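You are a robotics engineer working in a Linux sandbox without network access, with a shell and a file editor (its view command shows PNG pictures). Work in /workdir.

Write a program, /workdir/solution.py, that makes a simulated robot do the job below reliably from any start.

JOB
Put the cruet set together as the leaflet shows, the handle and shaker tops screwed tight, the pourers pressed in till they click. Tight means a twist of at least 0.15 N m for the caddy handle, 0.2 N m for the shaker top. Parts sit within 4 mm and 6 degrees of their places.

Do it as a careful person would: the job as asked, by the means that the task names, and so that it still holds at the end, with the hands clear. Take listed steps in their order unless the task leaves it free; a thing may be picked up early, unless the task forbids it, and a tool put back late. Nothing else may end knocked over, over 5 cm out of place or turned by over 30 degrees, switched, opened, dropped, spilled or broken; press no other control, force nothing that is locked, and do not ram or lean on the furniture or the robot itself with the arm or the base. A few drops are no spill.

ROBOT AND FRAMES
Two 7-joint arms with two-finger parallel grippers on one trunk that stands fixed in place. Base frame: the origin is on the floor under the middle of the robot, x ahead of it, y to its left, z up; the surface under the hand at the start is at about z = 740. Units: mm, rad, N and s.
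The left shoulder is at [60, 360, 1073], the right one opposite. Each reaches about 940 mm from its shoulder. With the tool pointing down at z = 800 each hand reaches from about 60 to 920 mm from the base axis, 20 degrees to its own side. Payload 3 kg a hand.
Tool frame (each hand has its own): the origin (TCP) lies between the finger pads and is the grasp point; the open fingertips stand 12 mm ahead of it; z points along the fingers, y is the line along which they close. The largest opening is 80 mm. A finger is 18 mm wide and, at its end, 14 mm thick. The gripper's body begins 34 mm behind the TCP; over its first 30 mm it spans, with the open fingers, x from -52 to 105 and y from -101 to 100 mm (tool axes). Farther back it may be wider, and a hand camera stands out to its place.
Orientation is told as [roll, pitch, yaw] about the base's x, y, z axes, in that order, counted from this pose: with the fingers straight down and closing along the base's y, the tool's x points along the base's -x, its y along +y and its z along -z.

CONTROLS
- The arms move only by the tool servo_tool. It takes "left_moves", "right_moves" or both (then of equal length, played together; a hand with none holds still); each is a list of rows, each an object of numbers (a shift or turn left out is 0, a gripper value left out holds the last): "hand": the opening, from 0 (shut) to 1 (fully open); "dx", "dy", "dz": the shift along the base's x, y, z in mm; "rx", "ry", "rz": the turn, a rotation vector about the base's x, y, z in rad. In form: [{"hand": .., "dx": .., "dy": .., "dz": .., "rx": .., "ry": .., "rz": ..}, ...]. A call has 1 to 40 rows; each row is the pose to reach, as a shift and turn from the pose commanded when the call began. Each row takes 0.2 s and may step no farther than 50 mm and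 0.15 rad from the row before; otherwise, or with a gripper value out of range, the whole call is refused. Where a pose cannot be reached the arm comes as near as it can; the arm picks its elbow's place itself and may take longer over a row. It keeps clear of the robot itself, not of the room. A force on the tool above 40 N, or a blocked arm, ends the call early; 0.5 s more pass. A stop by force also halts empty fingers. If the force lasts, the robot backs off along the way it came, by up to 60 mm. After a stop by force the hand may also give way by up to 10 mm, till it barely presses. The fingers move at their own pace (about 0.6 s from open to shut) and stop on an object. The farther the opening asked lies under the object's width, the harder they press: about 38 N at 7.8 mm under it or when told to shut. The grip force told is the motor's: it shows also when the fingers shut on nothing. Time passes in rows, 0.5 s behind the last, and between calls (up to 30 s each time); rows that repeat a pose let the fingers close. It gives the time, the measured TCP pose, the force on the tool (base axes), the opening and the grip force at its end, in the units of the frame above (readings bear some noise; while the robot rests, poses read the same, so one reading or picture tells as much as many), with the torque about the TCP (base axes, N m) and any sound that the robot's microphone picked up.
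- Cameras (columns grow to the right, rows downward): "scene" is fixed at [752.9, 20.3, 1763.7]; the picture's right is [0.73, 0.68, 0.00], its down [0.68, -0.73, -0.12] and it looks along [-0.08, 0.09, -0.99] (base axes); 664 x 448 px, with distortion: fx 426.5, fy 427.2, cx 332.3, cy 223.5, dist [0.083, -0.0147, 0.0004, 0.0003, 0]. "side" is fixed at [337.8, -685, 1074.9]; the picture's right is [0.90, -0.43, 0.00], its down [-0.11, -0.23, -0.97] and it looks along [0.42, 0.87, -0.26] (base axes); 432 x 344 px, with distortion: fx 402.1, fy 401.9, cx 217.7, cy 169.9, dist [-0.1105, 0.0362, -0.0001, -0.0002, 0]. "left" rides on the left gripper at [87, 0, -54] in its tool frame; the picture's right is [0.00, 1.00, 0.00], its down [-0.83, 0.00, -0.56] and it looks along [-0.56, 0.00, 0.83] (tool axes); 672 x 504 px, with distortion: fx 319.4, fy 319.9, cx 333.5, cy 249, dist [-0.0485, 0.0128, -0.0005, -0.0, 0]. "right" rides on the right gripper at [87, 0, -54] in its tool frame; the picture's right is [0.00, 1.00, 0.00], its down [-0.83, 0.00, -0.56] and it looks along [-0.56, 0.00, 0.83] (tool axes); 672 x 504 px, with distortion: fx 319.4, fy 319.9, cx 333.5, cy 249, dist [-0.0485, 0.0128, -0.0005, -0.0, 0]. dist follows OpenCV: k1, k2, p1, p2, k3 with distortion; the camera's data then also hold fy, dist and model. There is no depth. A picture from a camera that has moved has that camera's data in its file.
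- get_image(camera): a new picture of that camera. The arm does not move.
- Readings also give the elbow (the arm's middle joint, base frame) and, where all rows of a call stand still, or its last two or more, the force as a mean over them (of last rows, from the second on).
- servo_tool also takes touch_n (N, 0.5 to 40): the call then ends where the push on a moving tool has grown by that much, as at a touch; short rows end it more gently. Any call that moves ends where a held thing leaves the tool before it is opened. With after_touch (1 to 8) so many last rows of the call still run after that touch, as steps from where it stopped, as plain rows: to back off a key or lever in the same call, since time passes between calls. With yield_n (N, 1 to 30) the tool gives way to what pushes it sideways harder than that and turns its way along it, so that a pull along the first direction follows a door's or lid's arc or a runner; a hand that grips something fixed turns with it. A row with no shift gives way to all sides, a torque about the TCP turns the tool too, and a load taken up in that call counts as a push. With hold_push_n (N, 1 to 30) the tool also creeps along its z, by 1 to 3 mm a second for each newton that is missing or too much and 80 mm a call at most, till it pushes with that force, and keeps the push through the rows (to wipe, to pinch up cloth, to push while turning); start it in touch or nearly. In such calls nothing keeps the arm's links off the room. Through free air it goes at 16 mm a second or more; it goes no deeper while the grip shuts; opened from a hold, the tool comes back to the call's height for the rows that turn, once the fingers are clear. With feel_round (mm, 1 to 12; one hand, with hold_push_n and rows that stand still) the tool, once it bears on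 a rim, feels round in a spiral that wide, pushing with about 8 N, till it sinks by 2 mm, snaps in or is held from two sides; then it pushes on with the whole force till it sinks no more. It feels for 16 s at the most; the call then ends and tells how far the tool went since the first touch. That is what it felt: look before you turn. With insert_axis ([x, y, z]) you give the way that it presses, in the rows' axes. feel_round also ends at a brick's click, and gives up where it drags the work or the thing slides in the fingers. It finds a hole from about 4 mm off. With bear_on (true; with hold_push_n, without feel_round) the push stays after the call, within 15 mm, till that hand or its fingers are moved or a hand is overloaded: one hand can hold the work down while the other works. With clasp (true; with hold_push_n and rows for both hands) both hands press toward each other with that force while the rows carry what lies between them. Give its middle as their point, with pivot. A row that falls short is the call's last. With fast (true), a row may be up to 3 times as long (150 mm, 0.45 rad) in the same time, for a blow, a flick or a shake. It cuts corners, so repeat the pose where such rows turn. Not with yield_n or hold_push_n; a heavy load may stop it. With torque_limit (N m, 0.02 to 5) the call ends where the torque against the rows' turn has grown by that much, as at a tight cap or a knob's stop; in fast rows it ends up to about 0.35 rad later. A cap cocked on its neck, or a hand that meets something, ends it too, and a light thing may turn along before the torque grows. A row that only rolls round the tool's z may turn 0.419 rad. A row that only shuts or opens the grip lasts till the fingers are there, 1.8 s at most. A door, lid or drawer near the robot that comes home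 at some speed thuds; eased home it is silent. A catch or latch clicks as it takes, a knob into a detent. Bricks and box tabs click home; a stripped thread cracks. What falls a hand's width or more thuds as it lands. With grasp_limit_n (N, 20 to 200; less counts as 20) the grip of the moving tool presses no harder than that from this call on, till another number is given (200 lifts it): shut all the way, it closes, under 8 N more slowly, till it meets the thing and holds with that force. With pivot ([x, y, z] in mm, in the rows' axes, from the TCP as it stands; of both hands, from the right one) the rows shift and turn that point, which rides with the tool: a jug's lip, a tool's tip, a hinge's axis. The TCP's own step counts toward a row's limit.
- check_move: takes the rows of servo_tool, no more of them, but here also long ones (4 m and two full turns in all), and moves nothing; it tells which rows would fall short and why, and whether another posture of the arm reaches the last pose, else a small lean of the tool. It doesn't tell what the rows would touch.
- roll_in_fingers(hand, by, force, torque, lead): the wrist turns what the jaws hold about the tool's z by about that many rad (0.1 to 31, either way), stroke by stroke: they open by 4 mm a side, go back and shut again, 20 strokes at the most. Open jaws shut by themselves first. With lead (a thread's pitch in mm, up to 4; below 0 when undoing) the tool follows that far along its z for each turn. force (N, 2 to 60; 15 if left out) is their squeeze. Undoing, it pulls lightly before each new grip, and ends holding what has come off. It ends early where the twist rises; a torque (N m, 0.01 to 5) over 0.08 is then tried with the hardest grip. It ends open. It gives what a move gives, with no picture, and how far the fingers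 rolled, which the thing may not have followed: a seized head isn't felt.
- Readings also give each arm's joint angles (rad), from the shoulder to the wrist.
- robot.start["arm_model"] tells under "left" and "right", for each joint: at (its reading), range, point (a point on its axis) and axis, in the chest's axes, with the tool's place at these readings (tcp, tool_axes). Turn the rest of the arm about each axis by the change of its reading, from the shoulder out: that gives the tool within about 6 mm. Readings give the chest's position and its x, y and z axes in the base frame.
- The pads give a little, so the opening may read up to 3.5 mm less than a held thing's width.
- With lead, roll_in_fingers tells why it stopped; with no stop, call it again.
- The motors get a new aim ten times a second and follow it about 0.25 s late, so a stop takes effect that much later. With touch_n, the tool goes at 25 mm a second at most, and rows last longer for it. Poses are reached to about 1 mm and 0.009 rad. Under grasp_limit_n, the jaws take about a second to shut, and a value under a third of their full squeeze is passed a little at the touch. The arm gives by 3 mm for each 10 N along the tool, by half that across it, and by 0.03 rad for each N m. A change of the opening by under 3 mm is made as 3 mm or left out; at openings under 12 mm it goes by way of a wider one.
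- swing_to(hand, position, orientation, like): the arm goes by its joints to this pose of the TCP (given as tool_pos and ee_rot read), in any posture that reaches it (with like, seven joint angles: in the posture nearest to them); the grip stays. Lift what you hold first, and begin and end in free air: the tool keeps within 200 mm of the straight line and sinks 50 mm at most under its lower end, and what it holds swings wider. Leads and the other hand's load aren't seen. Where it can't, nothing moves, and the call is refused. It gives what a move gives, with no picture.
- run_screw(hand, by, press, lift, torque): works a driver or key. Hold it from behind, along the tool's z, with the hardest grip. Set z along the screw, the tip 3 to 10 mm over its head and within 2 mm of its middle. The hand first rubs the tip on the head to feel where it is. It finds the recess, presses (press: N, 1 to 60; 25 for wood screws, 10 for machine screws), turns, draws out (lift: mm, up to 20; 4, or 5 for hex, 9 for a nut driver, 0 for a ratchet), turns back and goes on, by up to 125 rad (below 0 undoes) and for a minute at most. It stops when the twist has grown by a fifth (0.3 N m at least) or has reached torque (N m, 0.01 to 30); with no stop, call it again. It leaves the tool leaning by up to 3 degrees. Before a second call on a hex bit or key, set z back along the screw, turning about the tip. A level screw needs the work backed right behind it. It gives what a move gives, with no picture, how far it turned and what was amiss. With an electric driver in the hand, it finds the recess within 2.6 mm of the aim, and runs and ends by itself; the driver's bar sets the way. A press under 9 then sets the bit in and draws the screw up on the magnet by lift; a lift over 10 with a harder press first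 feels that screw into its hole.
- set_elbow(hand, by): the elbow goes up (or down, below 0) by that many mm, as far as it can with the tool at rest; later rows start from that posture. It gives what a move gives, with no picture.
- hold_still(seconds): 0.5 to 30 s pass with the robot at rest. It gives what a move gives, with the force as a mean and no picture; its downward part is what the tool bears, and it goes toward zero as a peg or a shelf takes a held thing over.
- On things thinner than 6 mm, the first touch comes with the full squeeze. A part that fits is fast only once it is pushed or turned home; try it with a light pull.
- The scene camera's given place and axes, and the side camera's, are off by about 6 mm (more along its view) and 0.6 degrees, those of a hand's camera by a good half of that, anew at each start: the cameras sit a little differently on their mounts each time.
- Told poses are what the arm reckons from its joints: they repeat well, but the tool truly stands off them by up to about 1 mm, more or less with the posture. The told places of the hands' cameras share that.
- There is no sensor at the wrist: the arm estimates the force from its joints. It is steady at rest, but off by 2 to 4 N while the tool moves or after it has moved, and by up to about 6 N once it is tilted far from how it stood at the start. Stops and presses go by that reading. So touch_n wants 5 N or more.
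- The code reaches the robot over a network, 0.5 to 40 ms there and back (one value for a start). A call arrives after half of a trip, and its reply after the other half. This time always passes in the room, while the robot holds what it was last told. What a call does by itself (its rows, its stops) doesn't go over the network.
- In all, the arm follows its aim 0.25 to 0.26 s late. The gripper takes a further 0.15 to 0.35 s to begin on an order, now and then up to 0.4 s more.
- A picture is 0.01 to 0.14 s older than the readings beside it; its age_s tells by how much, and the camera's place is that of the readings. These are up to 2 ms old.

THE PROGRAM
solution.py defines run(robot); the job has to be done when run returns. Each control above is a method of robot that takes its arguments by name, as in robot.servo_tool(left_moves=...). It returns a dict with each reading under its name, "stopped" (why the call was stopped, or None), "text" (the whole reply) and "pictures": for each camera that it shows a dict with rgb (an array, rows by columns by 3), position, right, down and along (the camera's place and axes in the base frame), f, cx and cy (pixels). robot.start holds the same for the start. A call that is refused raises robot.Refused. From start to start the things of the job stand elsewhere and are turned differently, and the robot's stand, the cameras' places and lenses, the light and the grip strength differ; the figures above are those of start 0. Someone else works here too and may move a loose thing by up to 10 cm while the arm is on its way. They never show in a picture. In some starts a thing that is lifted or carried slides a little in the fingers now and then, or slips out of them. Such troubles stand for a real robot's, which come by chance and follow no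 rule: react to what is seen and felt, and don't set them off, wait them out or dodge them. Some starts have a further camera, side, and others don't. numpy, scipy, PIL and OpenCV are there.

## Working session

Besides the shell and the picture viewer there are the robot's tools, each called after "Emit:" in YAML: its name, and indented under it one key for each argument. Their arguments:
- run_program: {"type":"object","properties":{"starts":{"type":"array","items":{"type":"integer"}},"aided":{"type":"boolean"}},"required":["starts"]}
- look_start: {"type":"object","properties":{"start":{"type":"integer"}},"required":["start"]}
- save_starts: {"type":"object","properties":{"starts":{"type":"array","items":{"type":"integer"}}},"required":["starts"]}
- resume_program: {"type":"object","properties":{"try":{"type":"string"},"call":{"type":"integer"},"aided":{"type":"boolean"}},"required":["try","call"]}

Start 0 reads:
time: 0.0
left_tool_pos: [541.3, 232.3, 1080.9]
left_ee_rot: [0.0, 0.0, 0.0]
left_ft_force: [0.0, 0.0, 0.0]
left_moment: [0.0, 0.0, 0.0]
left_gripper_width: 80.0
left_finger_force: 0.1
left_joint angles: [0.143, -0.155, 0.112, 2.22, 0.019, 1.075, 0.244]
left_elbow: [90.0, 346.0, 1398.0]
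right_tool_pos: [609.0, -240.8, 1089.2]
right_ee_rot: [0.0, 0.0, 0.0]
right_ft_force: [0.0, 0.0, 0.0]
right_moment: [0.0, 0.0, 0.0]
right_gripper_width: 80.0
right_finger_force: 0.1
right_joint angles: [0.131, 0.028, 0.084, 1.986, -0.003, 1.127, 0.215]
right_elbow: [149.2, -340.8, 1387.1]
chest position: [0.0, -0.0, 1073.1]
chest axes: [[1.0, 0.0004, 0.0], [-0.0004, 1.0, 0.0], [0.0, 0.0, 1.0]]
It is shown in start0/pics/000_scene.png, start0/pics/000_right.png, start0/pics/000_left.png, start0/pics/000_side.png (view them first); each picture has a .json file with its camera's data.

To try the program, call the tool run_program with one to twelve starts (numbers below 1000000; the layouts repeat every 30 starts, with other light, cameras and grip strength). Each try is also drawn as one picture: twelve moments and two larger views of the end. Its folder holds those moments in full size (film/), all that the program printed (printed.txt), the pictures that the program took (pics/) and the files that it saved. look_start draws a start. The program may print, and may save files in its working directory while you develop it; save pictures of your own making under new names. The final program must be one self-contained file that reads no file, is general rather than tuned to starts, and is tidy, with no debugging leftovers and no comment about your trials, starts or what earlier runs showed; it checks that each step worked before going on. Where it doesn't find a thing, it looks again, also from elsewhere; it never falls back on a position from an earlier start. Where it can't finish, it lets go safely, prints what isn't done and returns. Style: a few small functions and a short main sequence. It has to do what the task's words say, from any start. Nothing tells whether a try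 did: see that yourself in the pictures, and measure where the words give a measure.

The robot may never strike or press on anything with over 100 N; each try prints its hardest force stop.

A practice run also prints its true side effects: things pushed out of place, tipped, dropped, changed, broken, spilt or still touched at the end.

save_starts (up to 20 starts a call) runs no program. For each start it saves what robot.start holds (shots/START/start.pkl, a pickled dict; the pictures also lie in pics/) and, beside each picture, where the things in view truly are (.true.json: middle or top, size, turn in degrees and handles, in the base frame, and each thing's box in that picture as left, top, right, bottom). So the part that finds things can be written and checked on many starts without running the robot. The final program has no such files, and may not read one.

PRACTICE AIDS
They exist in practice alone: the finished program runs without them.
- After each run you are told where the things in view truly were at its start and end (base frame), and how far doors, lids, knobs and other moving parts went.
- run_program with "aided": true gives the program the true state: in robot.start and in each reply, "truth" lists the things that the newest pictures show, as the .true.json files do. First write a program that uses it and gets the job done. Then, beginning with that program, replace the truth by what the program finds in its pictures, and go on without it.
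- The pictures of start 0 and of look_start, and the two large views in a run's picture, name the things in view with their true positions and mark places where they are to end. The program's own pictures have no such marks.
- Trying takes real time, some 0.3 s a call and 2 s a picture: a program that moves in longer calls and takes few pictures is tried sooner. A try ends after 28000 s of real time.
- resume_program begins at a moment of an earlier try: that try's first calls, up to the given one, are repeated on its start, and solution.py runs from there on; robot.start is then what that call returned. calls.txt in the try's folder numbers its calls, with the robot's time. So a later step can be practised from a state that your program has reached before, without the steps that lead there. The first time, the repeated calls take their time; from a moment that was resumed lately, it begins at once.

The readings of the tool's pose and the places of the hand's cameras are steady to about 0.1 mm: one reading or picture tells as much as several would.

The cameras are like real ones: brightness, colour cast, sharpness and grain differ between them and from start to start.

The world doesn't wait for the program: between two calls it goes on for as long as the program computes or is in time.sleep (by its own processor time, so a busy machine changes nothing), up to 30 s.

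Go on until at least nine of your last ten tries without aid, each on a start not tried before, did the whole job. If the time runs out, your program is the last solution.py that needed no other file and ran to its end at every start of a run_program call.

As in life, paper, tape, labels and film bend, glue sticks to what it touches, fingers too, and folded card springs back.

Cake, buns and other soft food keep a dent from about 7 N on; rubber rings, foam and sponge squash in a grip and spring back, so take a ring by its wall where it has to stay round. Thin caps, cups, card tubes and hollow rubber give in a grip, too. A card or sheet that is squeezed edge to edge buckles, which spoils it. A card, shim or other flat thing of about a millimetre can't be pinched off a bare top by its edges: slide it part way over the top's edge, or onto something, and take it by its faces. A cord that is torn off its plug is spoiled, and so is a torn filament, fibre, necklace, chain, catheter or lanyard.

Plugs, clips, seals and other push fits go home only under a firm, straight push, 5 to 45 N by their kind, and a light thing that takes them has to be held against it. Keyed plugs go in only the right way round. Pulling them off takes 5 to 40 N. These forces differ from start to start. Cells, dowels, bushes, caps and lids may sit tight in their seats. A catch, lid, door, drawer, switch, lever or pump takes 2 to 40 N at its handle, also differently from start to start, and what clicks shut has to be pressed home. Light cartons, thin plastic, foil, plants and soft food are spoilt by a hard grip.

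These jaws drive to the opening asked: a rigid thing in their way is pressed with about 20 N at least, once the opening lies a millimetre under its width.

```bash
cd /workdir; ls -laR . | head -50; cat start0/pics/*.json; python3 -c "import cv2,scipy,numpy;print(cv2.__version__,scipy.__version__,numpy.__version__)"; nproc; free -g
```

```text
.:
total 16
drwxr-xr-x  4 agent agent 4096 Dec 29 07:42 .
drwxr-xr-x 22 root  root  4096 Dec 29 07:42 ..
drwxr-xr-x  2 agent agent 4096 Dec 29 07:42 pics
drwxr-xr-x  3 agent agent 4096 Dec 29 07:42 start0

./pics:
total 8
drwxr-xr-x 2 agent agent 4096 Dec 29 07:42 .
drwxr-xr-x 4 agent agent 4096 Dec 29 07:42 ..

./start0:
total 12
drwxr-xr-x 3 agent agent 4096 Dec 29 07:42 .
drwxr-xr-x 4 agent agent 4096 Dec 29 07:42 ..
drwxr-xr-x 2 agent agent 4096 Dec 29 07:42 pics

./start0/pics:
total 1312
drwxr-xr-x 2 agent agent   4096 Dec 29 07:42 .
drwxr-xr-x 3 agent agent   4096 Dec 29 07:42 ..
-rw-r--r-- 1 agent agent    272 Jan  1  1970 000_left.json
-rw-r--r-- 1 agent agent 361347 Jan  1  1970 000_left.png
-rw-r--r-- 1 agent agent    272 Jan  1  1970 000_right.json
-rw-r--r-- 1 agent agent 363617 Jan  1  1970 000_right.png
-rw-r--r-- 1 agent agent    270 Jan  1  1970 000_scene.json
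-rw-r--r-- 1 agent agent 385483 Jan  1  1970 000_scene.png
-rw-r--r-- 1 agent agent    274 Jan  1  1970 000_side.json
-rw-r--r-- 1 agent agent 200362 Jan  1  1970 000_side.png
{"position": [455.0, 230.7, 1133.4], "right": [0.0007, 1.0, -0.0006], "down": [0.8263, -0.0002, 0.5633], "along": [0.5633, -0.0008, -0.8263], "f": 319.4, "cx": 333.5, "cy": 249.0, "fy": 319.9, "dist": [-0.0485, 0.0128, -0.0005, -0.0, 0], "model": "radial", "age_s": 0.127}{"position": [521.3, -240.9, 1142.4], "right": [-0.0005, 1.0, -0.0012], "down": [0.8263, 0.0011, 0.5632], "along": [0.5632, -0.0007, -0.8263], "f": 319.4, "cx": 333.5, "cy": 249.0, "fy": 319.9, "dist": [-0.0485, 0.0128, -0.0005, -0.0, 0], "model": "radial", "age_s": 0.13}{"position": [752.9, 20.3, 1763.7], "right": [0.7307, 0.6827, 0.0], "down": [0.6776, -0.7251, -0.1231], "along": [-0.084, 0.0899, -0.9924], "f": 426.5, "cx": 332.3, "cy": 223.5, "fy": 427.2, "dist": [0.083, -0.0147, 0.0004, 0.0003, 0], "model": "radial", "age_s": 0.111}{"position": [337.8, -685.0, 1074.9], "right": [0.9021, -0.4314, 0.0], "down": [-0.11, -0.2301, -0.9669], "along": [0.4172, 0.8723, -0.2551], "f": 402.1, "cx": 217.7, "cy": 169.9, "fy": 401.9, "dist": [-0.1105, 0.0362, -0.0001, -0.0002, 0], "model": "radial", "age_s": 0.11}4.12.0 1.16.1 2.3.5
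2
               total        used        free      shared  buff/cache   available
Mem:               3           0           3           0           0           3
Swap:              0           0           0
```

View /workdir/start0/pics/000_scene.png

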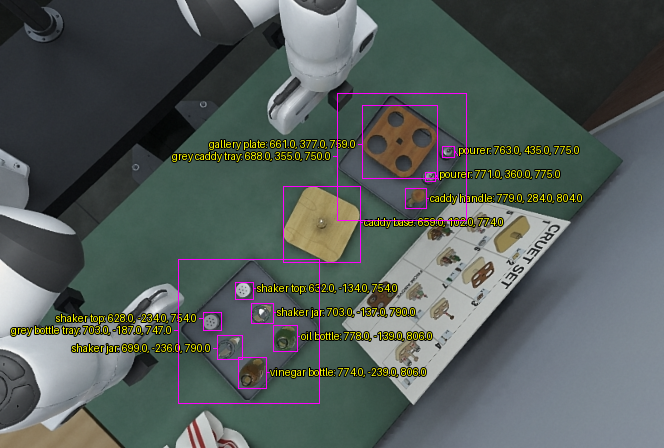

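View /workdir/start0/pics/000_right.png

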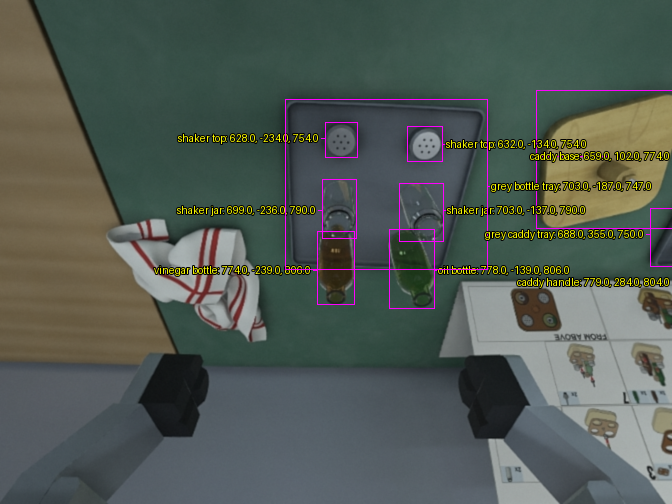

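View /workdir/start0/pics/000_left.png

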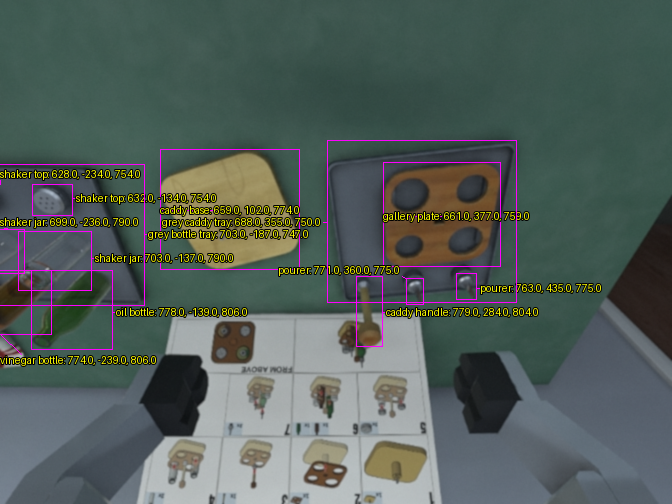

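View /workdir/start0/pics/000_side.png

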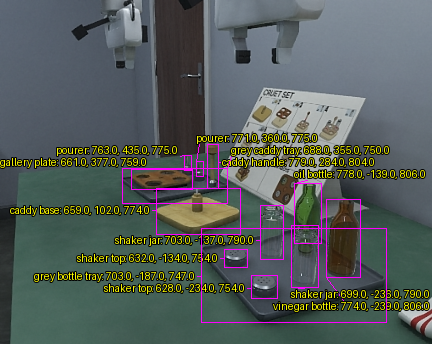

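Emit:
save_starts:
  starts: [0,1,2,3,4,5,6,7,8,9,10,11,12,13,14,15,16,17,18,19]

```text
shots/0: start.pkl, pics/000_scene.true.json, pics/000_right.true.json, pics/000_left.true.json, pics/000_side.true.json
shots/1: start.pkl, pics/000_scene.true.json, pics/000_right.true.json, pics/000_left.true.json, pics/000_side.true.json
shots/2: start.pkl, pics/000_scene.true.json, pics/000_right.true.json, pics/000_left.true.json, pics/000_side.true.json
shots/3: start.pkl, pics/000_scene.true.json, pics/000_right.true.json, pics/000_left.true.json, pics/000_side.true.json
shots/4: start.pkl, pics/000_scene.true.json, pics/000_right.true.json, pics/000_left.true.json, pics/000_side.true.json
shots/5: start.pkl, pics/000_scene.true.json, pics/000_right.true.json, pics/000_left.true.json, pics/000_side.true.json
shots/6: start.pkl, pics/000_scene.true.json, pics/000_right.true.json, pics/000_left.true.json, pics/000_side.true.json
shots/7: start.pkl, pics/000_scene.true.json, pics/000_right.true.json, pics/000_left.true.json, pics/000_side.true.json
shots/8: start.pkl, pics/000_scene.true.json, pics/000_right.true.json, pics/000_left.true.json, pics/000_side.true.json
shots/9: start.pkl, pics/000_scene.true.json, pics/000_right.true.json, pics/000_left.true.json, pics/000_side.true.json
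shots/10: start.pkl, pics/000_scene.true.json, pics/000_right.true.json, pics/000_left.true.json, pics/000_side.true.json
shots/11: start.pkl, pics/000_scene.true.json, pics/000_right.true.json, pics/000_left.true.json, pics/000_side.true.json
shots/12: start.pkl, pics/000_scene.true.json, pics/000_right.true.json, pics/000_left.true.json, pics/000_side.true.json
shots/13: start.pkl, pics/000_scene.true.json, pics/000_right.true.json, pics/000_left.true.json, pics/000_side.true.json
shots/14: start.pkl, pics/000_scene.true.json, pics/000_right.true.json, pics/000_left.true.json, pics/000_side.true.json
shots/15: start.pkl, pics/000_scene.true.json, pics/000_right.true.json, pics/000_left.true.json, pics/000_side.true.json
shots/16: start.pkl, pics/000_scene.true.json, pics/000_right.true.json, pics/000_left.true.json, pics/000_side.true.json
shots/17: start.pkl, pics/000_scene.true.json, pics/000_right.true.json, pics/000_left.true.json, pics/000_side.true.json
shots/18: start.pkl, pics/000_scene.true.json, pics/000_right.true.json, pics/000_left.true.json, pics/000_side.true.json
shots/19: start.pkl, pics/000_scene.true.json, pics/000_right.true.json, pics/000_left.true.json, pics/000_side.true.json
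```

```bash
cd /workdir; ls -R shots | head -40; cat shots/0/pics/*scene*.true.json
```

```text
shots:
0
1
10
11
12
13
14
15
16
17
18
19
2
3
4
5
6
7
8
9

shots/0:
pics
start.pkl

shots/0/pics:
000_left.json
000_left.png
000_left.true.json
000_right.json
000_right.png
000_right.true.json
000_scene.json
000_scene.png
000_scene.true.json
000_side.json
000_side.png
000_side.true.json

{"time_s": 0.0, "things": [{"name": "caddy base", "centre": [659.0, 102.0, 774.0], "size": [150.0, 150.0, 68.0], "yaw": 106.0, "tilt": 0, "foot_top_z": [740.0, 808.0], "box": [283, 186, 360, 262]}, {"name": "gallery plate", "centre": [661.0, 377.0, 759.0], "size": [144.0, 144.0, 8.0], "yaw": -83.0, "tilt": 0, "foot_top_z": [755.0, 763.0], "box": [362, 105, 437, 178]}, {"name": "oil bottle", "centre": [778.0, -139.0, 806.0], "size": [46.0, 46.0, 122.0], "yaw": 88.0, "tilt": 0, "foot_top_z": [745.0, 867.0], "box": [273, 325, 297, 351]}, {"name": "vinegar bottle", "centre": [774.0, -239.0, 806.0], "size": [46.0, 46.0, 122.0], "yaw": 88.0, "tilt": 0, "foot_top_z": [745.0, 867.0], "box": [238, 357, 266, 388]}, {"name": "shaker jar", "centre": [703.0, -137.0, 790.0], "size": [38.0, 38.0, 90.0], "yaw": 88.0, "tilt": 0, "foot_top_z": [745.0, 835.0], "box": [251, 303, 273, 323]}, {"name": "shaker jar", "centre": [699.0, -236.0, 790.0], "size": [38.0, 38.0, 90.0], "yaw": 88.0, "tilt": 0, "foot_top_z": [745.0, 835.0], "box": [217, 335, 242, 359]}, {"name": "caddy handle", "centre": [779.0, 284.0, 804.0], "size": [29.0, 29.0, 118.0], "yaw": 97.0, "tilt": 0, "foot_top_z": [745.0, 863.0], "box": [405, 188, 426, 208]}, {"name": "pourer", "centre": [763.0, 435.0, 775.0], "size": [23.0, 23.0, 56.0], "yaw": 97.0, "tilt": 0, "foot_top_z": [747.0, 803.0], "box": [442, 146, 454, 157]}, {"name": "pourer", "centre":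 [771.0, 360.0, 775.0], "size": [23.0, 23.0, 56.0], "yaw": 97.0, "tilt": 0, "foot_top_z": [747.0, 803.0], "box": [425, 172, 435, 181]}, {"name": "shaker top", "centre": [632.0, -134.0, 754.0], "size": [38.0, 38.0, 18.0], "yaw": 88.0, "tilt": 0, "foot_top_z": [745.0, 763.0], "box": [235, 282, 253, 299]}, {"name": "shaker top", "centre": [628.0, -234.0, 754.0], "size": [38.0, 38.0, 18.0], "yaw": 88.0, "tilt": 0, "foot_top_z": [745.0, 763.0], "box": [203, 312, 221, 330]}, {"name": "grey bottle tray", "centre": [703.0, -187.0, 747.0], "size": [230.0, 230.0, 14.0], "yaw": -92.0, "tilt": 0, "foot_top_z": [740.0, 754.0], "box": [178, 259, 319, 403]}, {"name": "grey caddy tray", "centre": [688.0, 355.0, 750.0], "size": [230.0, 230.0, 21.0], "yaw": -83.0, "tilt": 0, "foot_top_z": [740.0, 761.0], "box": [337, 93, 466, 220]}]}
```

Emit:
save_starts:
  starts: [20,21,22,23,24,25,26,27,28,29]

```text
shots/20: start.pkl, pics/000_scene.true.json, pics/000_right.true.json, pics/000_left.true.json, pics/000_side.true.json
shots/21: start.pkl, pics/000_scene.true.json, pics/000_right.true.json, pics/000_left.true.json, pics/000_side.true.json
shots/22: start.pkl, pics/000_scene.true.json, pics/000_right.true.json, pics/000_left.true.json, pics/000_side.true.json
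shots/23: start.pkl, pics/000_scene.true.json, pics/000_right.true.json, pics/000_left.true.json, pics/000_side.true.json
shots/24: start.pkl, pics/000_scene.true.json, pics/000_right.true.json, pics/000_left.true.json, pics/000_side.true.json
shots/25: start.pkl, pics/000_scene.true.json, pics/000_right.true.json, pics/000_left.true.json, pics/000_side.true.json
shots/26: start.pkl, pics/000_scene.true.json, pics/000_right.true.json, pics/000_left.true.json, pics/000_side.true.json
shots/27: start.pkl, pics/000_scene.true.json, pics/000_right.true.json, pics/000_left.true.json, pics/000_side.true.json
shots/28: start.pkl, pics/000_scene.true.json, pics/000_right.true.json, pics/000_left.true.json, pics/000_side.true.json
shots/29: start.pkl, pics/000_scene.true.json, pics/000_right.true.json, pics/000_left.true.json, pics/000_side.true.json
```

```bash
cd /workdir; cat > t_list.py <<'E'
import json,pickle,glob,numpy as np
for s in range(20):
    d=pickle.load(open(f'shots/{s}/start.pkl','rb'))
    if s==0:
        print({k:(v if k not in('pictures',) else list(v)) for k,v in d.items()})
        print({k:(v if k!='rgb' else v.shape) for k,v in d['pictures']['left'].items()})
    T=json.load(open(f'shots/{s}/pics/000_scene.true.json'))['things']
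    print(s,list(d['pictures']),d['left_tool_pos'],d['right_tool_pos'],d['chest position'])
    print('   ',' | '.join(f"{t['name']} {[int(c) for c in t['centre']]} {int(t['yaw'])}" for t in T))
E
python3 t_list.py
```

```text
{'stopped': None, 'text': 'time: 0.0\nleft_tool_pos: [541.3, 232.3, 1080.9]\nleft_ee_rot: [0.0, 0.0, 0.0]\nleft_ft_force: [0.0, 0.0, 0.0]\nleft_moment: [0.0, 0.0, 0.0]\nleft_gripper_width: 80.0\nleft_finger_force: 0.1\nleft_joint angles: [0.143, -0.155, 0.112, 2.22, 0.019, 1.075, 0.244]\nleft_elbow: [90.0, 346.0, 1398.0]\nright_tool_pos: [609.0, -240.8, 1089.2]\nright_ee_rot: [0.0, 0.0, 0.0]\nright_ft_force: [0.0, 0.0, 0.0]\nright_moment: [0.0, 0.0, 0.0]\nright_gripper_width: 80.0\nright_finger_force: 0.1\nright_joint angles: [0.131, 0.028, 0.084, 1.986, -0.003, 1.127, 0.215]\nright_elbow: [149.2, -340.8, 1387.1]\nchest position: [0.0, -0.0, 1073.1]\nchest axes: [[1.0, 0.0004, 0.0], [-0.0004, 1.0, 0.0], [0.0, 0.0, 1.0]]', 'time': 0.0, 'left_tool_pos': [541.3, 232.3, 1080.9], 'left_ee_rot': [0.0, 0.0, 0.0], 'left_ft_force': [0.0, 0.0, 0.0], 'left_moment': [0.0, 0.0, 0.0], 'left_gripper_width': 80.0, 'left_finger_force': 0.1, 'left_joint angles': [0.143, -0.155, 0.112, 2.22, 0.019, 1.075, 0.244], 'left_elbow': [90.0, 346.0, 1398.0], 'right_tool_pos': [609.0, -240.8, 1089.2], 'right_ee_rot': [0.0, 0.0, 0.0], 'right_ft_force': [0.0, 0.0, 0.0], 'right_moment': [0.0, 0.0, 0.0], 'right_gripper_width': 80.0, 'right_finger_force': 0.1, 'right_joint angles': [0.131, 0.028, 0.084, 1.986, -0.003, 1.127, 0.215], 'right_elbow': [149.2, -340.8, 1387.1], 'chest position': [0.0, -0.0, 1073.1], 'chest axes': [[1.0, 0.0004, 0.0], [-0.0004, 1.0, 0.0], [0.0, 0.0, 1.0]], 'pictures': ['scene', 'right', 'left', 'side'], 'arm_model': {'left': {'at': [0.14329, -0.15499, 0.11205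, 2.22058, 0.01885, 1.07477, 0.24382], 'range': [[-2.86234, 2.86234], [-1.72788, 1.72788], [-2.86234, 2.86234], [0.10472, 3.03687], [-2.86234, 2.86234], [-0.57596, 3.12414], [-3.64774, 2.07694]], 'point': [[60.0, 360.0, 0.0], [60.0, 360.0, 0.0], [11.7, 367.0, 312.2], [90.6, 346.3, 324.9], [456.0, 253.4, 214.8], [456.0, 253.4, 214.8], [541.4, 232.1, 107.8]], 'axis': [[0.0, 0.0, -1.0], [0.1429, 0.9897, 0.0], [0.1528, -0.0221, -0.988], [0.2512, 0.9678, 0.0173], [-0.8534, 0.2131, 0.4756], [0.2426, 0.9701, 0.0006], [-0.0005, -0.0005, 1.0]], 'slides': [False, False, False, False, False, False, False], 'tcp': [541.4, 232.1, 7.8], 'tool_axes': [[-1.0, 0.0012, -0.0004], [0.0012, 1.0, 0.0005], [0.0005, 0.0005, -1.0]]}, 'right': {'at': [0.13055, 0.02793, 0.0836, 1.98653, -0.00262, 1.12696, 0.21537], 'range': [[-2.86234, 2.86234], [-1.72788, 1.72788], [-2.86234, 2.86234], [0.10472, 3.03687], [-2.86234, 2.86234], [-0.57596, 3.12414], [-3.64774, 2.07694]], 'point': [[60.0, -360.0, 0.0], [60.0, -360.0, 0.0], [68.7, -358.9, 315.9], [149.3, -341.3, 313.6], [522.8, -259.9, 223.3], [522.8, -259.9, 223.3], [608.8, -241.1, 116.3]], 'axis': [[0.0, 0.0, 1.0], [-0.1302, 0.9915, 0.0], [0.0277, 0.0036, 0.9996], [-0.2125, 0.9772, 0.0023], [0.8824, 0.1929, -0.4292], [-0.2136, 0.9769, 0.0], [0.0002, 0.0, -1.0]], 'slides': [False, False, False, False, False, False, False], 'tcp': [608.8, -241.1, 16.3], 'tool_axes': [[-1.0, 0.0002, -0.0002], [0.0002, 1.0, 0.0], [0.0002, 0.0, -1.0]]}}}
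{'position': array([ 455. ,  230.7, 1133.4]), 'right': array([ 7.e-04,  1.e+00, -6.e-04]), 'down': array([ 8.263e-01, -2.000e-04,  5.633e-01]), 'along': array([ 5.633e-01, -8.000e-04, -8.263e-01]), 'f': 319.4, 'cx': 333.5, 'cy': 249.0, 'fy': 319.9, 'dist': array([-0.0485,  0.0128, -0.0005, -0.    ,  0.    ]), 'model': 'radial', 'age_s': 0.127, 'rgb': (504, 672, 3)}
0 ['scene', 'right', 'left', 'side'] [541.3, 232.3, 1080.9] [609.0, -240.8, 1089.2] [0.0, -0.0, 1073.1]
    caddy base [659, 102, 774] 106 | gallery plate [661, 377, 759] -83 | oil bottle [778, -139, 806] 88 | vinegar bottle [774, -239, 806] 88 | shaker jar [703, -137, 790] 88 | shaker jar [699, -236, 790] 88 | caddy handle [779, 284, 804] 97 | pourer [763, 435, 775] 97 | pourer [771, 360, 775] 97 | shaker top [632, -134, 754] 88 | shaker top [628, -234, 754] 88 | grey bottle tray [703, -187, 747] -92 | grey caddy tray [688, 355, 750] -83
1 ['scene', 'right', 'left', 'side'] [441.5, 744.2, 1015.0] [378.1, -634.1, 1013.4] [-0.0, -0.1, 1072.8]
    caddy base [791, 91, 774] -84 | gallery plate [708, 363, 759] -103 | oil bottle [802, -130, 806] 98 | vinegar bottle [816, -229, 806] 98 | shaker jar [728, -140, 790] 98 | shaker jar [742, -239, 790] 98 | caddy handle [788, 235, 804] 77 | pourer [824, 383, 775] 77 | pourer [807, 310, 775] 77 | shaker top [657, -151, 754] 98 | shaker top [671, -250, 754] 98
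2 ['scene', 'right', 'left', 'side'] [579.6, 214.0, 1090.4] [520.2, -297.4, 993.9] [-0.0, 0.0, 1073.0]
    caddy base [692, -34, 774] -3 | gallery plate [696, 220, 759] -75 | oil bottle [809, -216, 806] 85 | vinegar bottle [800, -316, 806] 85 | shaker jar [734, -210, 790] 85 | shaker jar [725, -309, 790] 85 | caddy handle [826, 143, 804] 105 | pourer [789, 290, 775] 105 | pourer [808, 218, 775] 105 | shaker top [663, -204, 754] 85 | shaker top [655, -303, 754] 85 | grey bottle tray [732, -260, 747] -95 | grey caddy tray [726, 202, 750] -75
3 ['scene', 'right', 'left', 'side'] [600.1, 198.1, 985.9] [517.0, -244.9, 1034.9] [-0.1, -0.0, 1073.1]
    caddy base [556, -14, 774] 53 | gallery plate [600, 257, 759] -94 | oil bottle [717, -224, 806] 89 | vinegar bottle [715, -324, 806] 89 | shaker jar [642, -222, 790] 89 | shaker jar [640, -322, 790] 89 | caddy handle [700, 143, 804] 86 | pourer [711, 295, 775] 86 | pourer [706, 220, 775] 86 | shaker top [571, -221, 754] 89 | shaker top [569, -321, 754] 89 | grey caddy tray [624, 231, 750] -94 | grey bottle tray [643, -272, 747] -91 | cruet leaflet [891, -18, 873] -87
4 ['scene', 'right', 'left', 'side'] [506.4, 235.9, 1086.9] [632.5, -277.3, 1083.3] [-0.0, -0.0, 1072.9]Traceback (most recent call last):
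  File "/workdir/t_list.py", line 9, in <module>
    print('   ',' | '.join(f"{t['name']} {[int(c) for c in t['centre']]} {int(t['yaw'])}" for t in T))
                ~~~~~~~~~~^^^^^^^^^^^^^^^^^^^^^^^^^^^^^^^^^^^^^^^^^^^^^^^^^^^^^^^^^^^^^^^^^^^^^^^^^^^
  File "/workdir/t_list.py", line 9, in <genexpr>
    print('   ',' | '.join(f"{t['name']} {[int(c) for c in t['centre']]} {int(t['yaw'])}" for t in T))
                                                                              ~^^^^^^^
KeyError: 'yaw'
```

```bash
cd /workdir; cat > t_list.py <<'E'
import json,pickle,glob,numpy as np
for s in range(30):
    d=pickle.load(open(f'shots/{s}/start.pkl','rb'))
    T={}
    for f in glob.glob(f'shots/{s}/pics/*.true.json'):
        for t in json.load(open(f))['things']: T[(t['name'],tuple(t.get('centre',t.get('top',[0]))))]=t
    T=list(T.values())
    print(s,list(d['pictures'])[3:],np.round(d['left_tool_pos']),np.round(d['right_tool_pos']),d['left_ee_rot'],d['right_ee_rot'],d['pictures']['scene']['position'].round(),d['pictures']['scene']['rgb'].shape, d['pictures']['left']['rgb'].shape,d['pictures']['left']['f'])
    ab={'caddy base':'B','gallery plate':'G','oil bottle':'oil','vinegar bottle':'vin','caddy handle':'H','grey bottle tray':'BT','grey caddy tray':'CT','cruet leaflet':'L'}
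    print('   ',' | '.join(f"{ab.get(t['name'],t['name'])} {[int(c) for c in t.get('centre',[])]} {t.get('yaw')}" for t in sorted(T,key=lambda t:t['name']) if t['name'] not in('pourer','shaker jar','shaker top','oil bottle','vinegar bottle','caddy handle')))
E
python3 t_list.py
```

```text
0 ['side'] [ 541.  232. 1081.] [ 609. -241. 1089.] [0.0, 0.0, 0.0] [0.0, 0.0, 0.0] [ 753.   20. 1764.] (448, 664, 3) (504, 672, 3) 319.4
    B [659, 102, 774] 106.0 | G [661, 377, 759] -83.0 | BT [703, -187, 747] -92.0 | CT [688, 355, 750] -83.0
1 ['side'] [ 442.  744. 1015.] [ 378. -634. 1013.] [0.0, 0.0, 0.0] [0.0, 0.0, 0.0] [ 250.    3. 2048.] (448, 664, 3) (504, 672, 3) 319.4
    B [791, 91, 774] -84.0 | G [708, 363, 759] -103.0
2 ['side'] [ 580.  214. 1090.] [ 520. -297.  994.] [0.0, 0.0, 0.0] [0.0, -0.002, 0.002] [ 423. -142. 1693.] (448, 664, 3) (504, 672, 3) 319.4
    B [692, -34, 774] -3.0 | G [696, 220, 759] -75.0 | BT [732, -260, 747] -95.0 | CT [726, 202, 750] -75.0
3 ['side'] [600. 198. 986.] [ 517. -245. 1035.] [0.0, 0.0, 0.0] [0.0, -0.002, 0.002] [ 621.  -28. 1764.] (448, 664, 3) (504, 672, 3) 319.4
    B [556, -14, 774] 53.0 | L [891, -18, 873] -87.0 | G [600, 257, 759] -94.0 | BT [643, -272, 747] -91.0 | CT [624, 231, 750] -94.0
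4 ['side'] [ 506.  236. 1087.] [ 632. -277. 1083.] [0.0, 0.0, 0.002] [0.0, 0.0, 0.0] [ 284.  183. 2075.] (448, 664, 3) (504, 672, 3) 319.4
    B [643, 60, 774] -40.0 | G [647, 362, 759] -75.0 | BT [678, -192, 747] -90.0 | CT [677, 344, 750] -75.0 | tea towel [840, -449, 763] None
5 ['side'] [ 577.  345. 1005.] [ 623. -260.  992.] [0.0, 0.0, 0.0] [0.0, 0.0, 0.002] [ 338.  -45. 1718.] (448, 664, 3) (504, 672, 3) 319.4
    B [632, 88, 774] -178.0 | L [913, 37, 873] -90.0 | G [606, 370, 759] -85.0 | BT [647, -157, 747] -89.0 | CT [633, 347, 750] -85.0 | tea towel [790, -449, 763] None
6 ['side'] [ 560.  127. 1004.] [ 562. -336. 1001.] [0.0, 0.0, 0.002] [0.0, 0.0, 0.0] [ 506.   21. 1723.] (448, 664, 3) (504, 672, 3) 319.4
    B [732, -46, 774] 1.0 | G [710, 240, 759] -90.0 | BT [735, -271, 747] -87.0 | CT [735, 215, 750] -90.0
7 ['side'] [ 545.  372. 1056.] [ 614. -223. 1026.] [0.0, 0.0, 0.0] [0.0, 0.0, 0.0] [ 444.   12. 1722.] (448, 664, 3) (504, 672, 3) 319.4
    B [693, 115, 774] 3.0 | G [701, 394, 759] -84.0 | BT [746, -109, 747] -85.0 | CT [728, 372, 750] -84.0 | tea towel [890, -399, 763] None
8 ['side'] [ 572.  246. 1048.] [ 458. -239. 1070.] [0.0, -0.002, 0.0] [0.0, -0.002, 0.001] [ 376.  -50. 1716.] (448, 664, 3) (504, 672, 3) 319.4
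    B [643, 45, 774] 25.0 | L [882, 151, 873] -90.0 | G [613, 311, 759] -92.0 | BT [656, -209, 747] -90.0 | CT [637, 285, 750] -92.0
9 ['side'] [ 350.  664. 1013.] [ 590. -192. 1002.] [0.0, 0.0, 0.002] [0.0, 0.0, 0.002] [ 389.  142. 1882.] (448, 664, 3) (504, 672, 3) 319.4
    B [657, 97, 774] 156.0 | G [659, 357, 759] -87.0 | BT [691, -181, 747] -94.0 | tea towel [840, -449, 763] None
10 ['side'] [440. 745. 992.] [ 604. -207. 1011.] [0.0, 0.0, 0.0] [0.0, 0.0, 0.0] [ 412.  421. 1878.] (448, 664, 3) (504, 672, 3) 319.4
    B [645, 55, 774] -82.0 | G [644, 362, 759] -81.0 | BT [687, -194, 747] -83.0 | tea towel [840, -449, 763] None
11 ['side'] [ 485.  257. 1090.] [ 602. -226.  995.] [0.0, 0.0, 0.0] [0.0, 0.0, 0.0] [ 484.  203. 1747.] (448, 664, 3) (504, 672, 3) 319.4
    B [718, 99, 774] 171.0 | G [746, 433, 759] -86.0 | BT [787, -134, 747] -82.0 | tea towel [940, -399, 763] None
12 ['side'] [ 573.  308. 1087.] [ 664. -210. 1047.] [0.0, -0.002, 0.001] [0.0, 0.0, 0.0] [ 383.   43. 1689.] (448, 664, 3) (504, 672, 3) 319.4
    B [720, 114, 774] -54.0 | G [710, 390, 759] -90.0 | BT [740, -130, 747] -90.0 | CT [735, 365, 750] -90.0 | tea towel [890, -399, 763] None
13 ['side'] [ 620.  208. 1041.] [ 610. -222. 1084.] [0.0, 0.0, 0.0] [0.0, 0.0, 0.0] [ 801.  192. 1712.] (448, 664, 3) (504, 672, 3) 319.4
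    B [575, 9, 774] 33.0 | L [919, 40, 873] -91.0 | G [600, 293, 759] -83.0 | BT [653, -231, 747] -90.0 | CT [627, 271, 750] -83.0
14 ['side'] [ 530.  136. 1042.] [ 591. -363. 1060.] [0.0, 0.0, 0.0] [0.0, 0.0, 0.002] [ 512.  134. 1735.] (448, 664, 3) (504, 672, 3) 319.4
    B [789, -29, 774] 171.0 | G [708, 261, 759] -84.0 | BT [742, -270, 747] -83.0 | CT [735, 239, 750] -84.0
15 ['side'] [ 559.  229. 1006.] [ 531. -214. 1067.] [0.002, 0.0, -0.003] [0.0, 0.002, -0.002] [ 459.   35. 1741.] (448, 664, 3) (504, 672, 3) 319.4
    B [662, -17, 774] 98.0 | G [710, 265, 759] -86.0 | BT [754, -261, 747] -89.0 | CT [737, 241, 750] -86.0
16 ['side'] [ 469.  221. 1007.] [ 596. -311. 1085.] [0.0, 0.0, 0.0] [0.0, 0.0, 0.002] [ 515.   67. 1746.] (448, 664, 3) (504, 672, 3) 319.4
    B [664, 19, 774] -165.0 | G [703, 298, 759] -81.0 | BT [749, -211, 747] -87.0 | CT [732, 278, 750] -81.0
17 ['side'] [ 535.  214. 1090.] [ 597. -178. 1063.] [0.0, 0.0, 0.0] [0.0, -0.002, 0.002] [ 867.  -79. 1699.] (448, 664, 3) (504, 672, 3) 319.4
    B [628, 55, 774] 5.0 | L [926, -3, 873] -91.0 | G [660, 340, 759] -90.0 | BT [684, -183, 747] -92.0 | CT [685, 315, 750] -90.0
18 ['side'] [ 458.  297. 1088.] [ 535. -152. 1023.] [0.0, 0.0, 0.0] [0.0, 0.0, 0.0] [ 677.   84. 1760.] (448, 664, 3) (504, 672, 3) 319.4
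    B [611, 157, 774] -65.0 | G [609, 439, 759] -102.0 | BT [648, -112, 747] -88.0 | CT [629, 410, 750] -102.0 | tea towel [790, -399, 763] None
19 ['side'] [ 642.  219. 1086.] [ 612. -248. 1078.] [0.0, 0.0, 0.0] [0.0, 0.0, 0.0] [ 755.  235. 1765.] (448, 664, 3) (504, 672, 3) 319.4
    B [734, 44, 774] 76.0 | G [707, 343, 759] -97.0 | BT [745, -240, 747] -84.0 | CT [729, 315, 750] -97.0
20 ['side'] [ 589.  353. 1084.] [ 388. -622. 1059.] [0.0, 0.0, 0.002] [0.0, 0.0, 0.0] [ 382.  -97. 1949.] (448, 664, 3) (504, 672, 3) 319.4
    B [669, 89, 774] 167.0 | G [703, 374, 759] -85.0 | CT [730, 351, 750] -85.0
21 ['side'] [ 610.  255. 1035.] [ 526. -189.  995.] [0.0, 0.0, 0.002] [0.0, 0.001, 0.0] [ 385.  229. 2052.] (448, 664, 3) (504, 672, 3) 319.4
    B [756, 79, 774] -78.0 | G [698, 354, 759] -86.0 | BT [729, -163, 747] -89.0 | CT [725, 331, 750] -86.0
22 ['side'] [ 622.  174. 1071.] [ 570. -363.  988.] [0.0, 0.0, 0.0] [0.002, 0.0, 0.0] [ 688. -206. 1754.] (448, 664, 3) (504, 672, 3) 319.4
    B [707, -26, 774] -140.0 | L [950, 35, 873] -93.0 | G [662, 282, 759] -87.0 | BT [695, -291, 747] -85.0 | CT [688, 258, 750] -87.0 | tea towel [840, -549, 763] None
23 ['side'] [ 623.  230. 1063.] [ 481. -185. 1086.] [0.0, 0.0, 0.002] [0.0, 0.0, 0.0] [ 728. -173. 1726.] (448, 664, 3) (504, 672, 3) 319.4
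    B [625, 72, 774] -152.0 | L [942, 62, 873] -86.0 | G [659, 340, 759] -92.0 | BT [680, -220, 747] -90.0 | CT [683, 314, 750] -92.0
24 ['side'] [ 532.  179. 1070.] [ 516. -344. 1005.] [0.0, 0.002, 0.002] [0.0, -0.002, -0.002] [ 479. -223. 1714.] (448, 664, 3) (504, 672, 3) 319.4
    B [673, -58, 774] 103.0 | G [710, 190, 759] -90.0 | BT [742, -318, 747] -98.0 | CT [735, 165, 750] -90.0
25 ['side'] [ 595.  338. 1012.] [ 556. -174. 1042.] [0.0, 0.0, 0.002] [0.0, 0.0, 0.0] [ 692.   96. 1765.] (448, 664, 3) (504, 672, 3) 319.4
    B [642, 63, 774] -69.0 | G [651, 357, 759] -82.0 | BT [702, -182, 747] -88.0 | CT [679, 336, 750] -82.0
26 ['side'] [ 626.  284. 1092.] [ 541. -236. 1051.] [0.002, 0.002, -0.003] [0.0, 0.0, 0.0] [ 555.  -72. 1741.] (448, 664, 3) (504, 672, 3) 319.4
    B [623, 73, 774] -83.0 | G [612, 356, 759] -90.0 | BT [641, -179, 747] -92.0 | CT [637, 331, 750] -90.0 | tea towel [790, -449, 763] None
27 ['side'] [554. 330. 987.] [ 618. -132. 1033.] [0.0, 0.0, 0.0] [0.0, -0.002, 0.0] [ 810.  172. 1744.] (448, 664, 3) (504, 672, 3) 319.4
    B [801, 126, 774] 108.0 | G [753, 406, 759] -90.0 | BT [781, -108, 747] -88.0 | CT [778, 381, 750] -90.0
28 ['side'] [ 484.  244. 1055.] [ 582. -243. 1021.] [0.0, 0.0, 0.0] [0.0, 0.0, 0.002] [ 275.  422. 2032.] (448, 664, 3) (504, 672, 3) 319.4
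    B [541, 11, 774] -4.0 | G [613, 322, 759] -98.0 | BT [635, -222, 747] -91.0 | CT [635, 294, 750] -98.0 | tea towel [790, -499, 763] None
29 ['side'] [ 544.  164. 1080.] [ 524. -234. 1092.] [0.0, 0.0, 0.001] [0.0, 0.002, -0.002] [ 793.  166. 1731.] (448, 664, 3) (504, 672, 3) 319.4
    B [658, 6, 774] 14.0 | G [611, 301, 759] -97.0 | BT [642, -232, 747] -93.0 | CT [633, 273, 750] -97.0
```

```bash
cd /workdir; cat > mont.py <<'E'
import sys,cv2,numpy as np
def mont(files,out,cols,w=None):
    ims=[cv2.imread(f) if isinstance(f,str) else f for f in files]
    W=w or max(i.shape[1] for i in ims)
    ims=[cv2.resize(i,(W,int(i.shape[0]*W/i.shape[1])),interpolation=cv2.INTER_AREA if W<i.shape[1] else cv2.INTER_CUBIC) for i in ims]
    H=max(i.shape[0] for i in ims)
    rows=(len(ims)+cols-1)//cols
    M=np.zeros((rows*H,cols*W,3),np.uint8)
    for k,i in enumerate(ims):
        M[k//cols*H:k//cols*H+i.shape[0],k%cols*W:k%cols*W+W]=i
    cv2.imwrite(out,M)
if __name__=='__main__':
    mont(sys.argv[4:],sys.argv[1],int(sys.argv[2]),int(sys.argv[3]))
E
mkdir -p v; python3 mont.py v/a.png 4 500 $(for s in $(seq 1 16); do echo shots/$s/pics/000_scene.png; done)
```

```text
(no output)
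```

View /workdir/v/a.png

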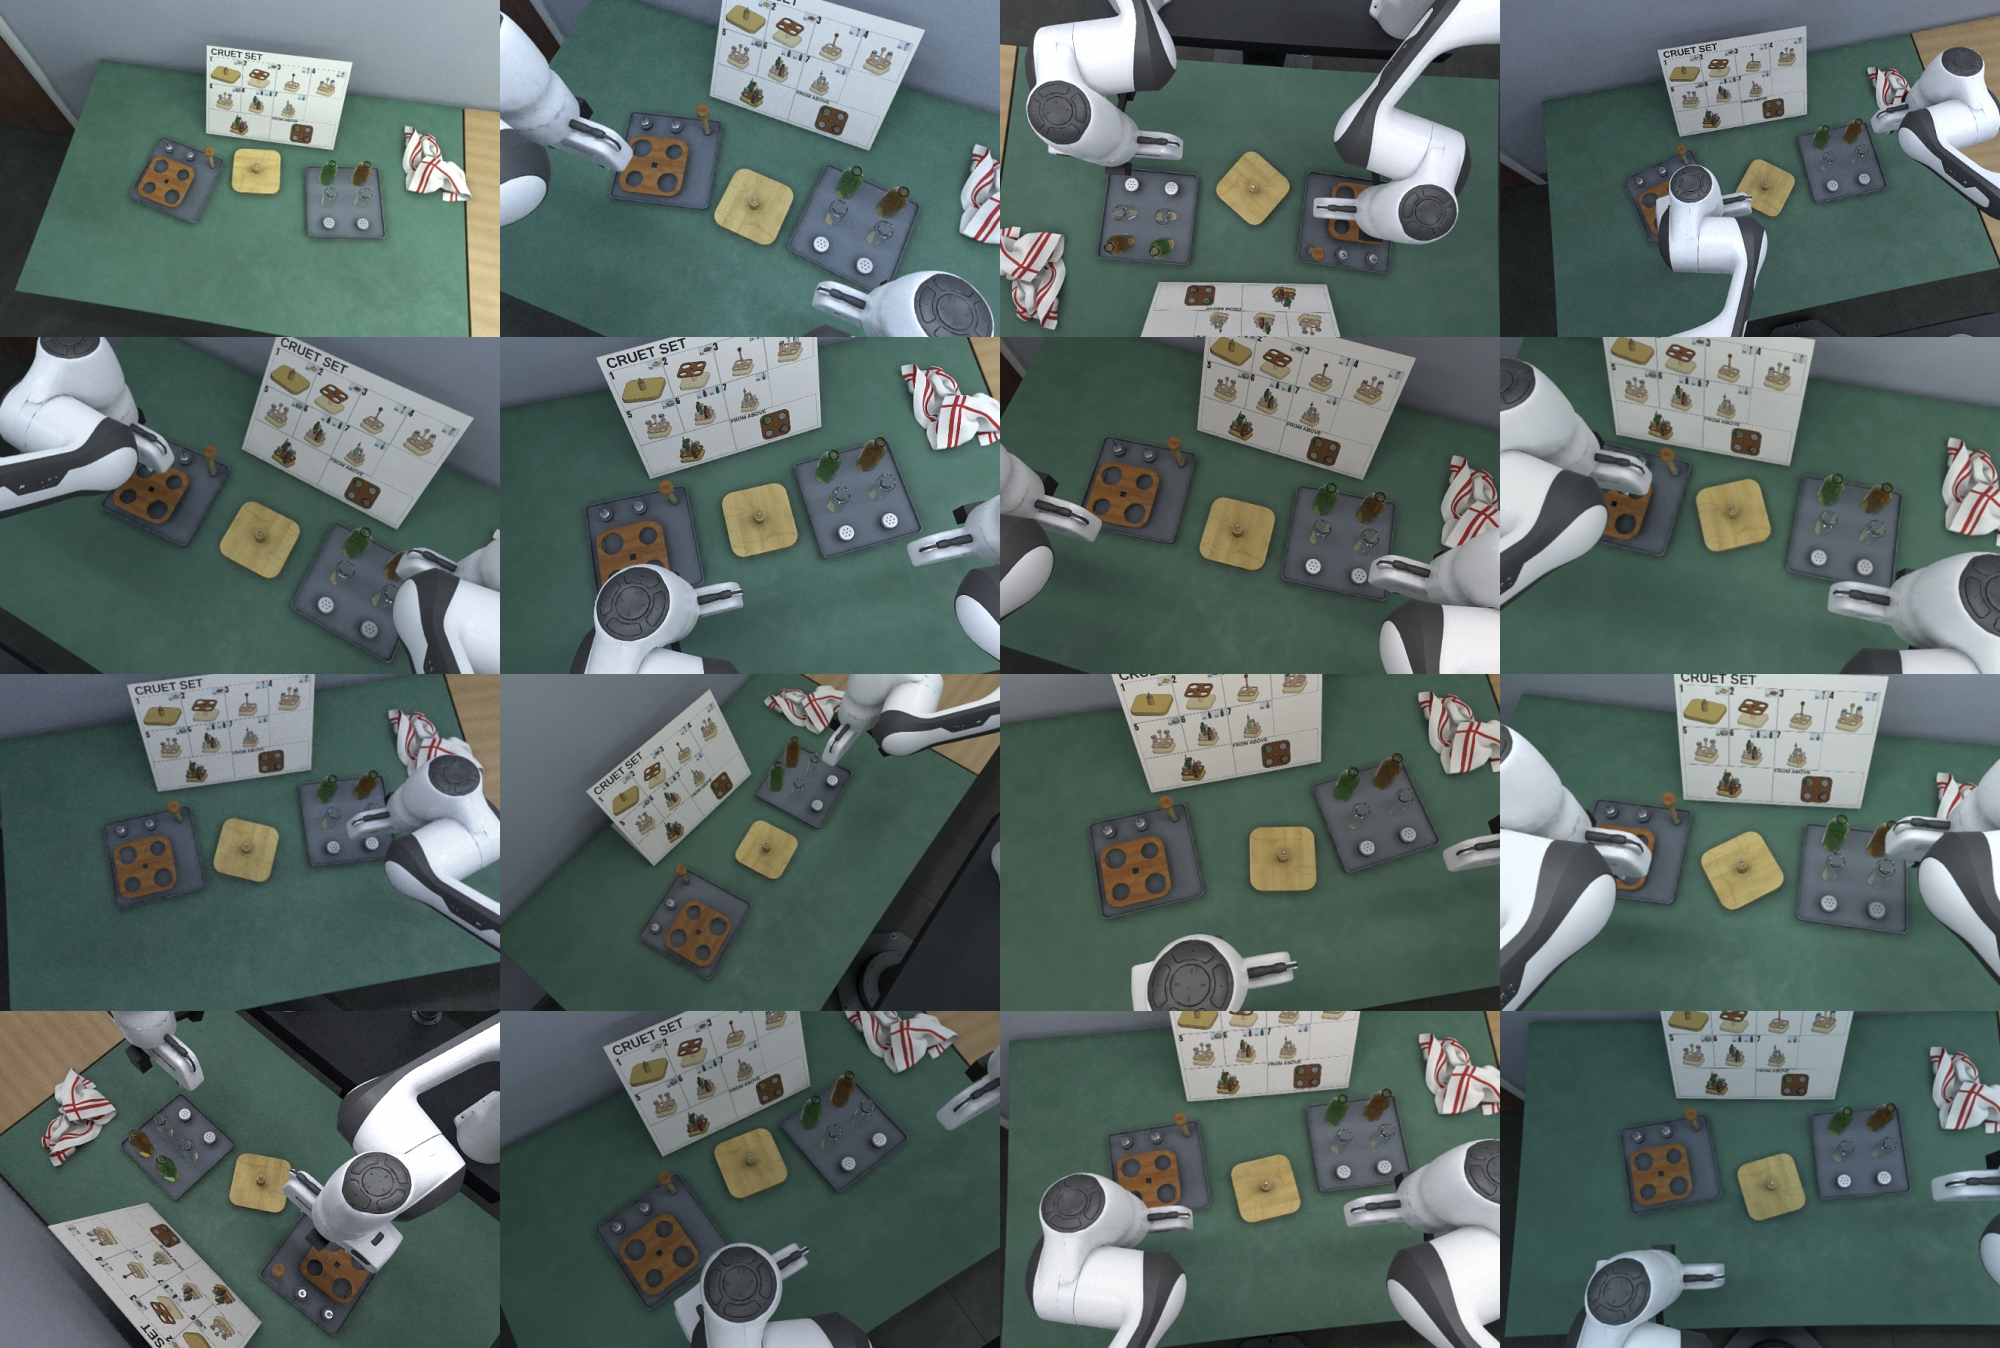

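```bash
cd /workdir; python3 - <<'E'
import json
for s in (3,5,13):
  for t in json.load(open(f'shots/{s}/pics/000_scene.true.json'))['things']:
    if 'leaf' in t['name'] or 'towel' in t['name']: print(t)
E
cat > solution.py <<'E'
import numpy as np
from scipy.spatial.transform import Rotation as Rot
R0=np.diag([-1.,1,-1])
class Arm:
    def __init__(s,robot,name):
        s.robot=robot;s.name=name;s.r=robot.start
        s.p=np.array(s.r[name+'_tool_pos']);s.R=Rot.from_euler('xyz',s.r[name+'_ee_rot'])
    def go(s,p,rpy=(0,0,0),hand=None,**kw):
        R=Rot.from_euler('xyz',rpy)
        d=np.array(p,float)-s.p;rv=(R*s.R.inv()).as_rotvec()
        n=int(max(1,np.ceil(np.linalg.norm(d)/40),np.ceil(np.linalg.norm(rv)/.13)))
        rows=[]
        for k in list(range(1,n+1))+[n]:
            row=dict(zip(('dx','dy','dz','rx','ry','rz'),map(float,np.r_[d,rv]*k/n)))
            if hand is not None: row['hand']=hand
            rows.append(row)
        s.r=s.robot.servo_tool(**{s.name+'_moves':rows},**kw)
        s.p=np.array(p,float);s.R=R
        print(s.name,p,rpy,'->',s.r[s.name+'_tool_pos'],s.r[s.name+'_ee_rot'],s.r['stopped'],list(s.r.get('pictures',{})))
        return s.r
def run(robot):
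    L=Arm(robot,'left');R=Arm(robot,'right')
    R.go([450,-400,1050])
    r=L.go([600,200,1050],(0,-.5,0)); print(r['text'])
    r=robot.get_image(camera='left'); print(r['text'], r.keys())
    for p in ([780,130,1010],[780,20,1010],[780,-100,1010],[750,60,900],[750,-80,900]):
        L.go(p,(0,-.55,0)); robot.get_image(camera='left')
    for p in ([830,110,1000],[830,20,1000],[830,-70,1000],[830,-150,1000]):
        L.go(p,(0,-.35,0)); robot.get_image(camera='left')
    L.go([700,0,1000])
    for p in ([556,-14,860],[600,257,860],[700,143,900],[706,250,850]):
        L.go([p[0],p[1],950]);L.go(p); robot.get_image(camera='left')
    L.go([500,300,1000])
    for p in ([570,-270,900],[560,-221,820],[640,-270,900],[715,-270,920]):
        R.go([p[0],p[1],950]);R.go(p); robot.get_image(camera='right')
E
```

```text
{'name': 'cruet leaflet', 'centre': [891.0, -18.0, 873.0], 'size': [420.0, 193.0, 265.0], 'yaw': -87.0, 'tilt': 0, 'foot_top_z': [740.0, 1005.0], 'box': [186, 375, 452, 450]}
{'name': 'tea towel', 'centre': [790.0, -449.0, 763.0], 'corners': [[705.0, -379.0, 757.0], [701.0, -561.0, 755.0], [900.0, -459.0, 749.0], [923.0, -362.0, 762.0]], 'top_z': 804.0, 'own_corners': [[923.0, -362.0, 762.0], [906.0, -446.0, 741.0], [693.0, -486.0, 741.0], [813.0, -422.0, 785.0]], 'lies_open': 0.24, 'box': [653, 256, 673, 272]}
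{'name': 'cruet leaflet', 'centre': [913.0, 37.0, 873.0], 'size': [420.0, 193.0, 265.0], 'yaw': -90.0, 'tilt': 0, 'foot_top_z': [740.0, 1005.0], 'box': [321, -7, 631, 256]}
{'name': 'cruet leaflet', 'centre': [919.0, 40.0, 873.0], 'size': [420.0, 193.0, 265.0], 'yaw': -91.0, 'tilt': 0, 'foot_top_z': [740.0, 1005.0], 'box': [60, 254, 348, 454]}
```

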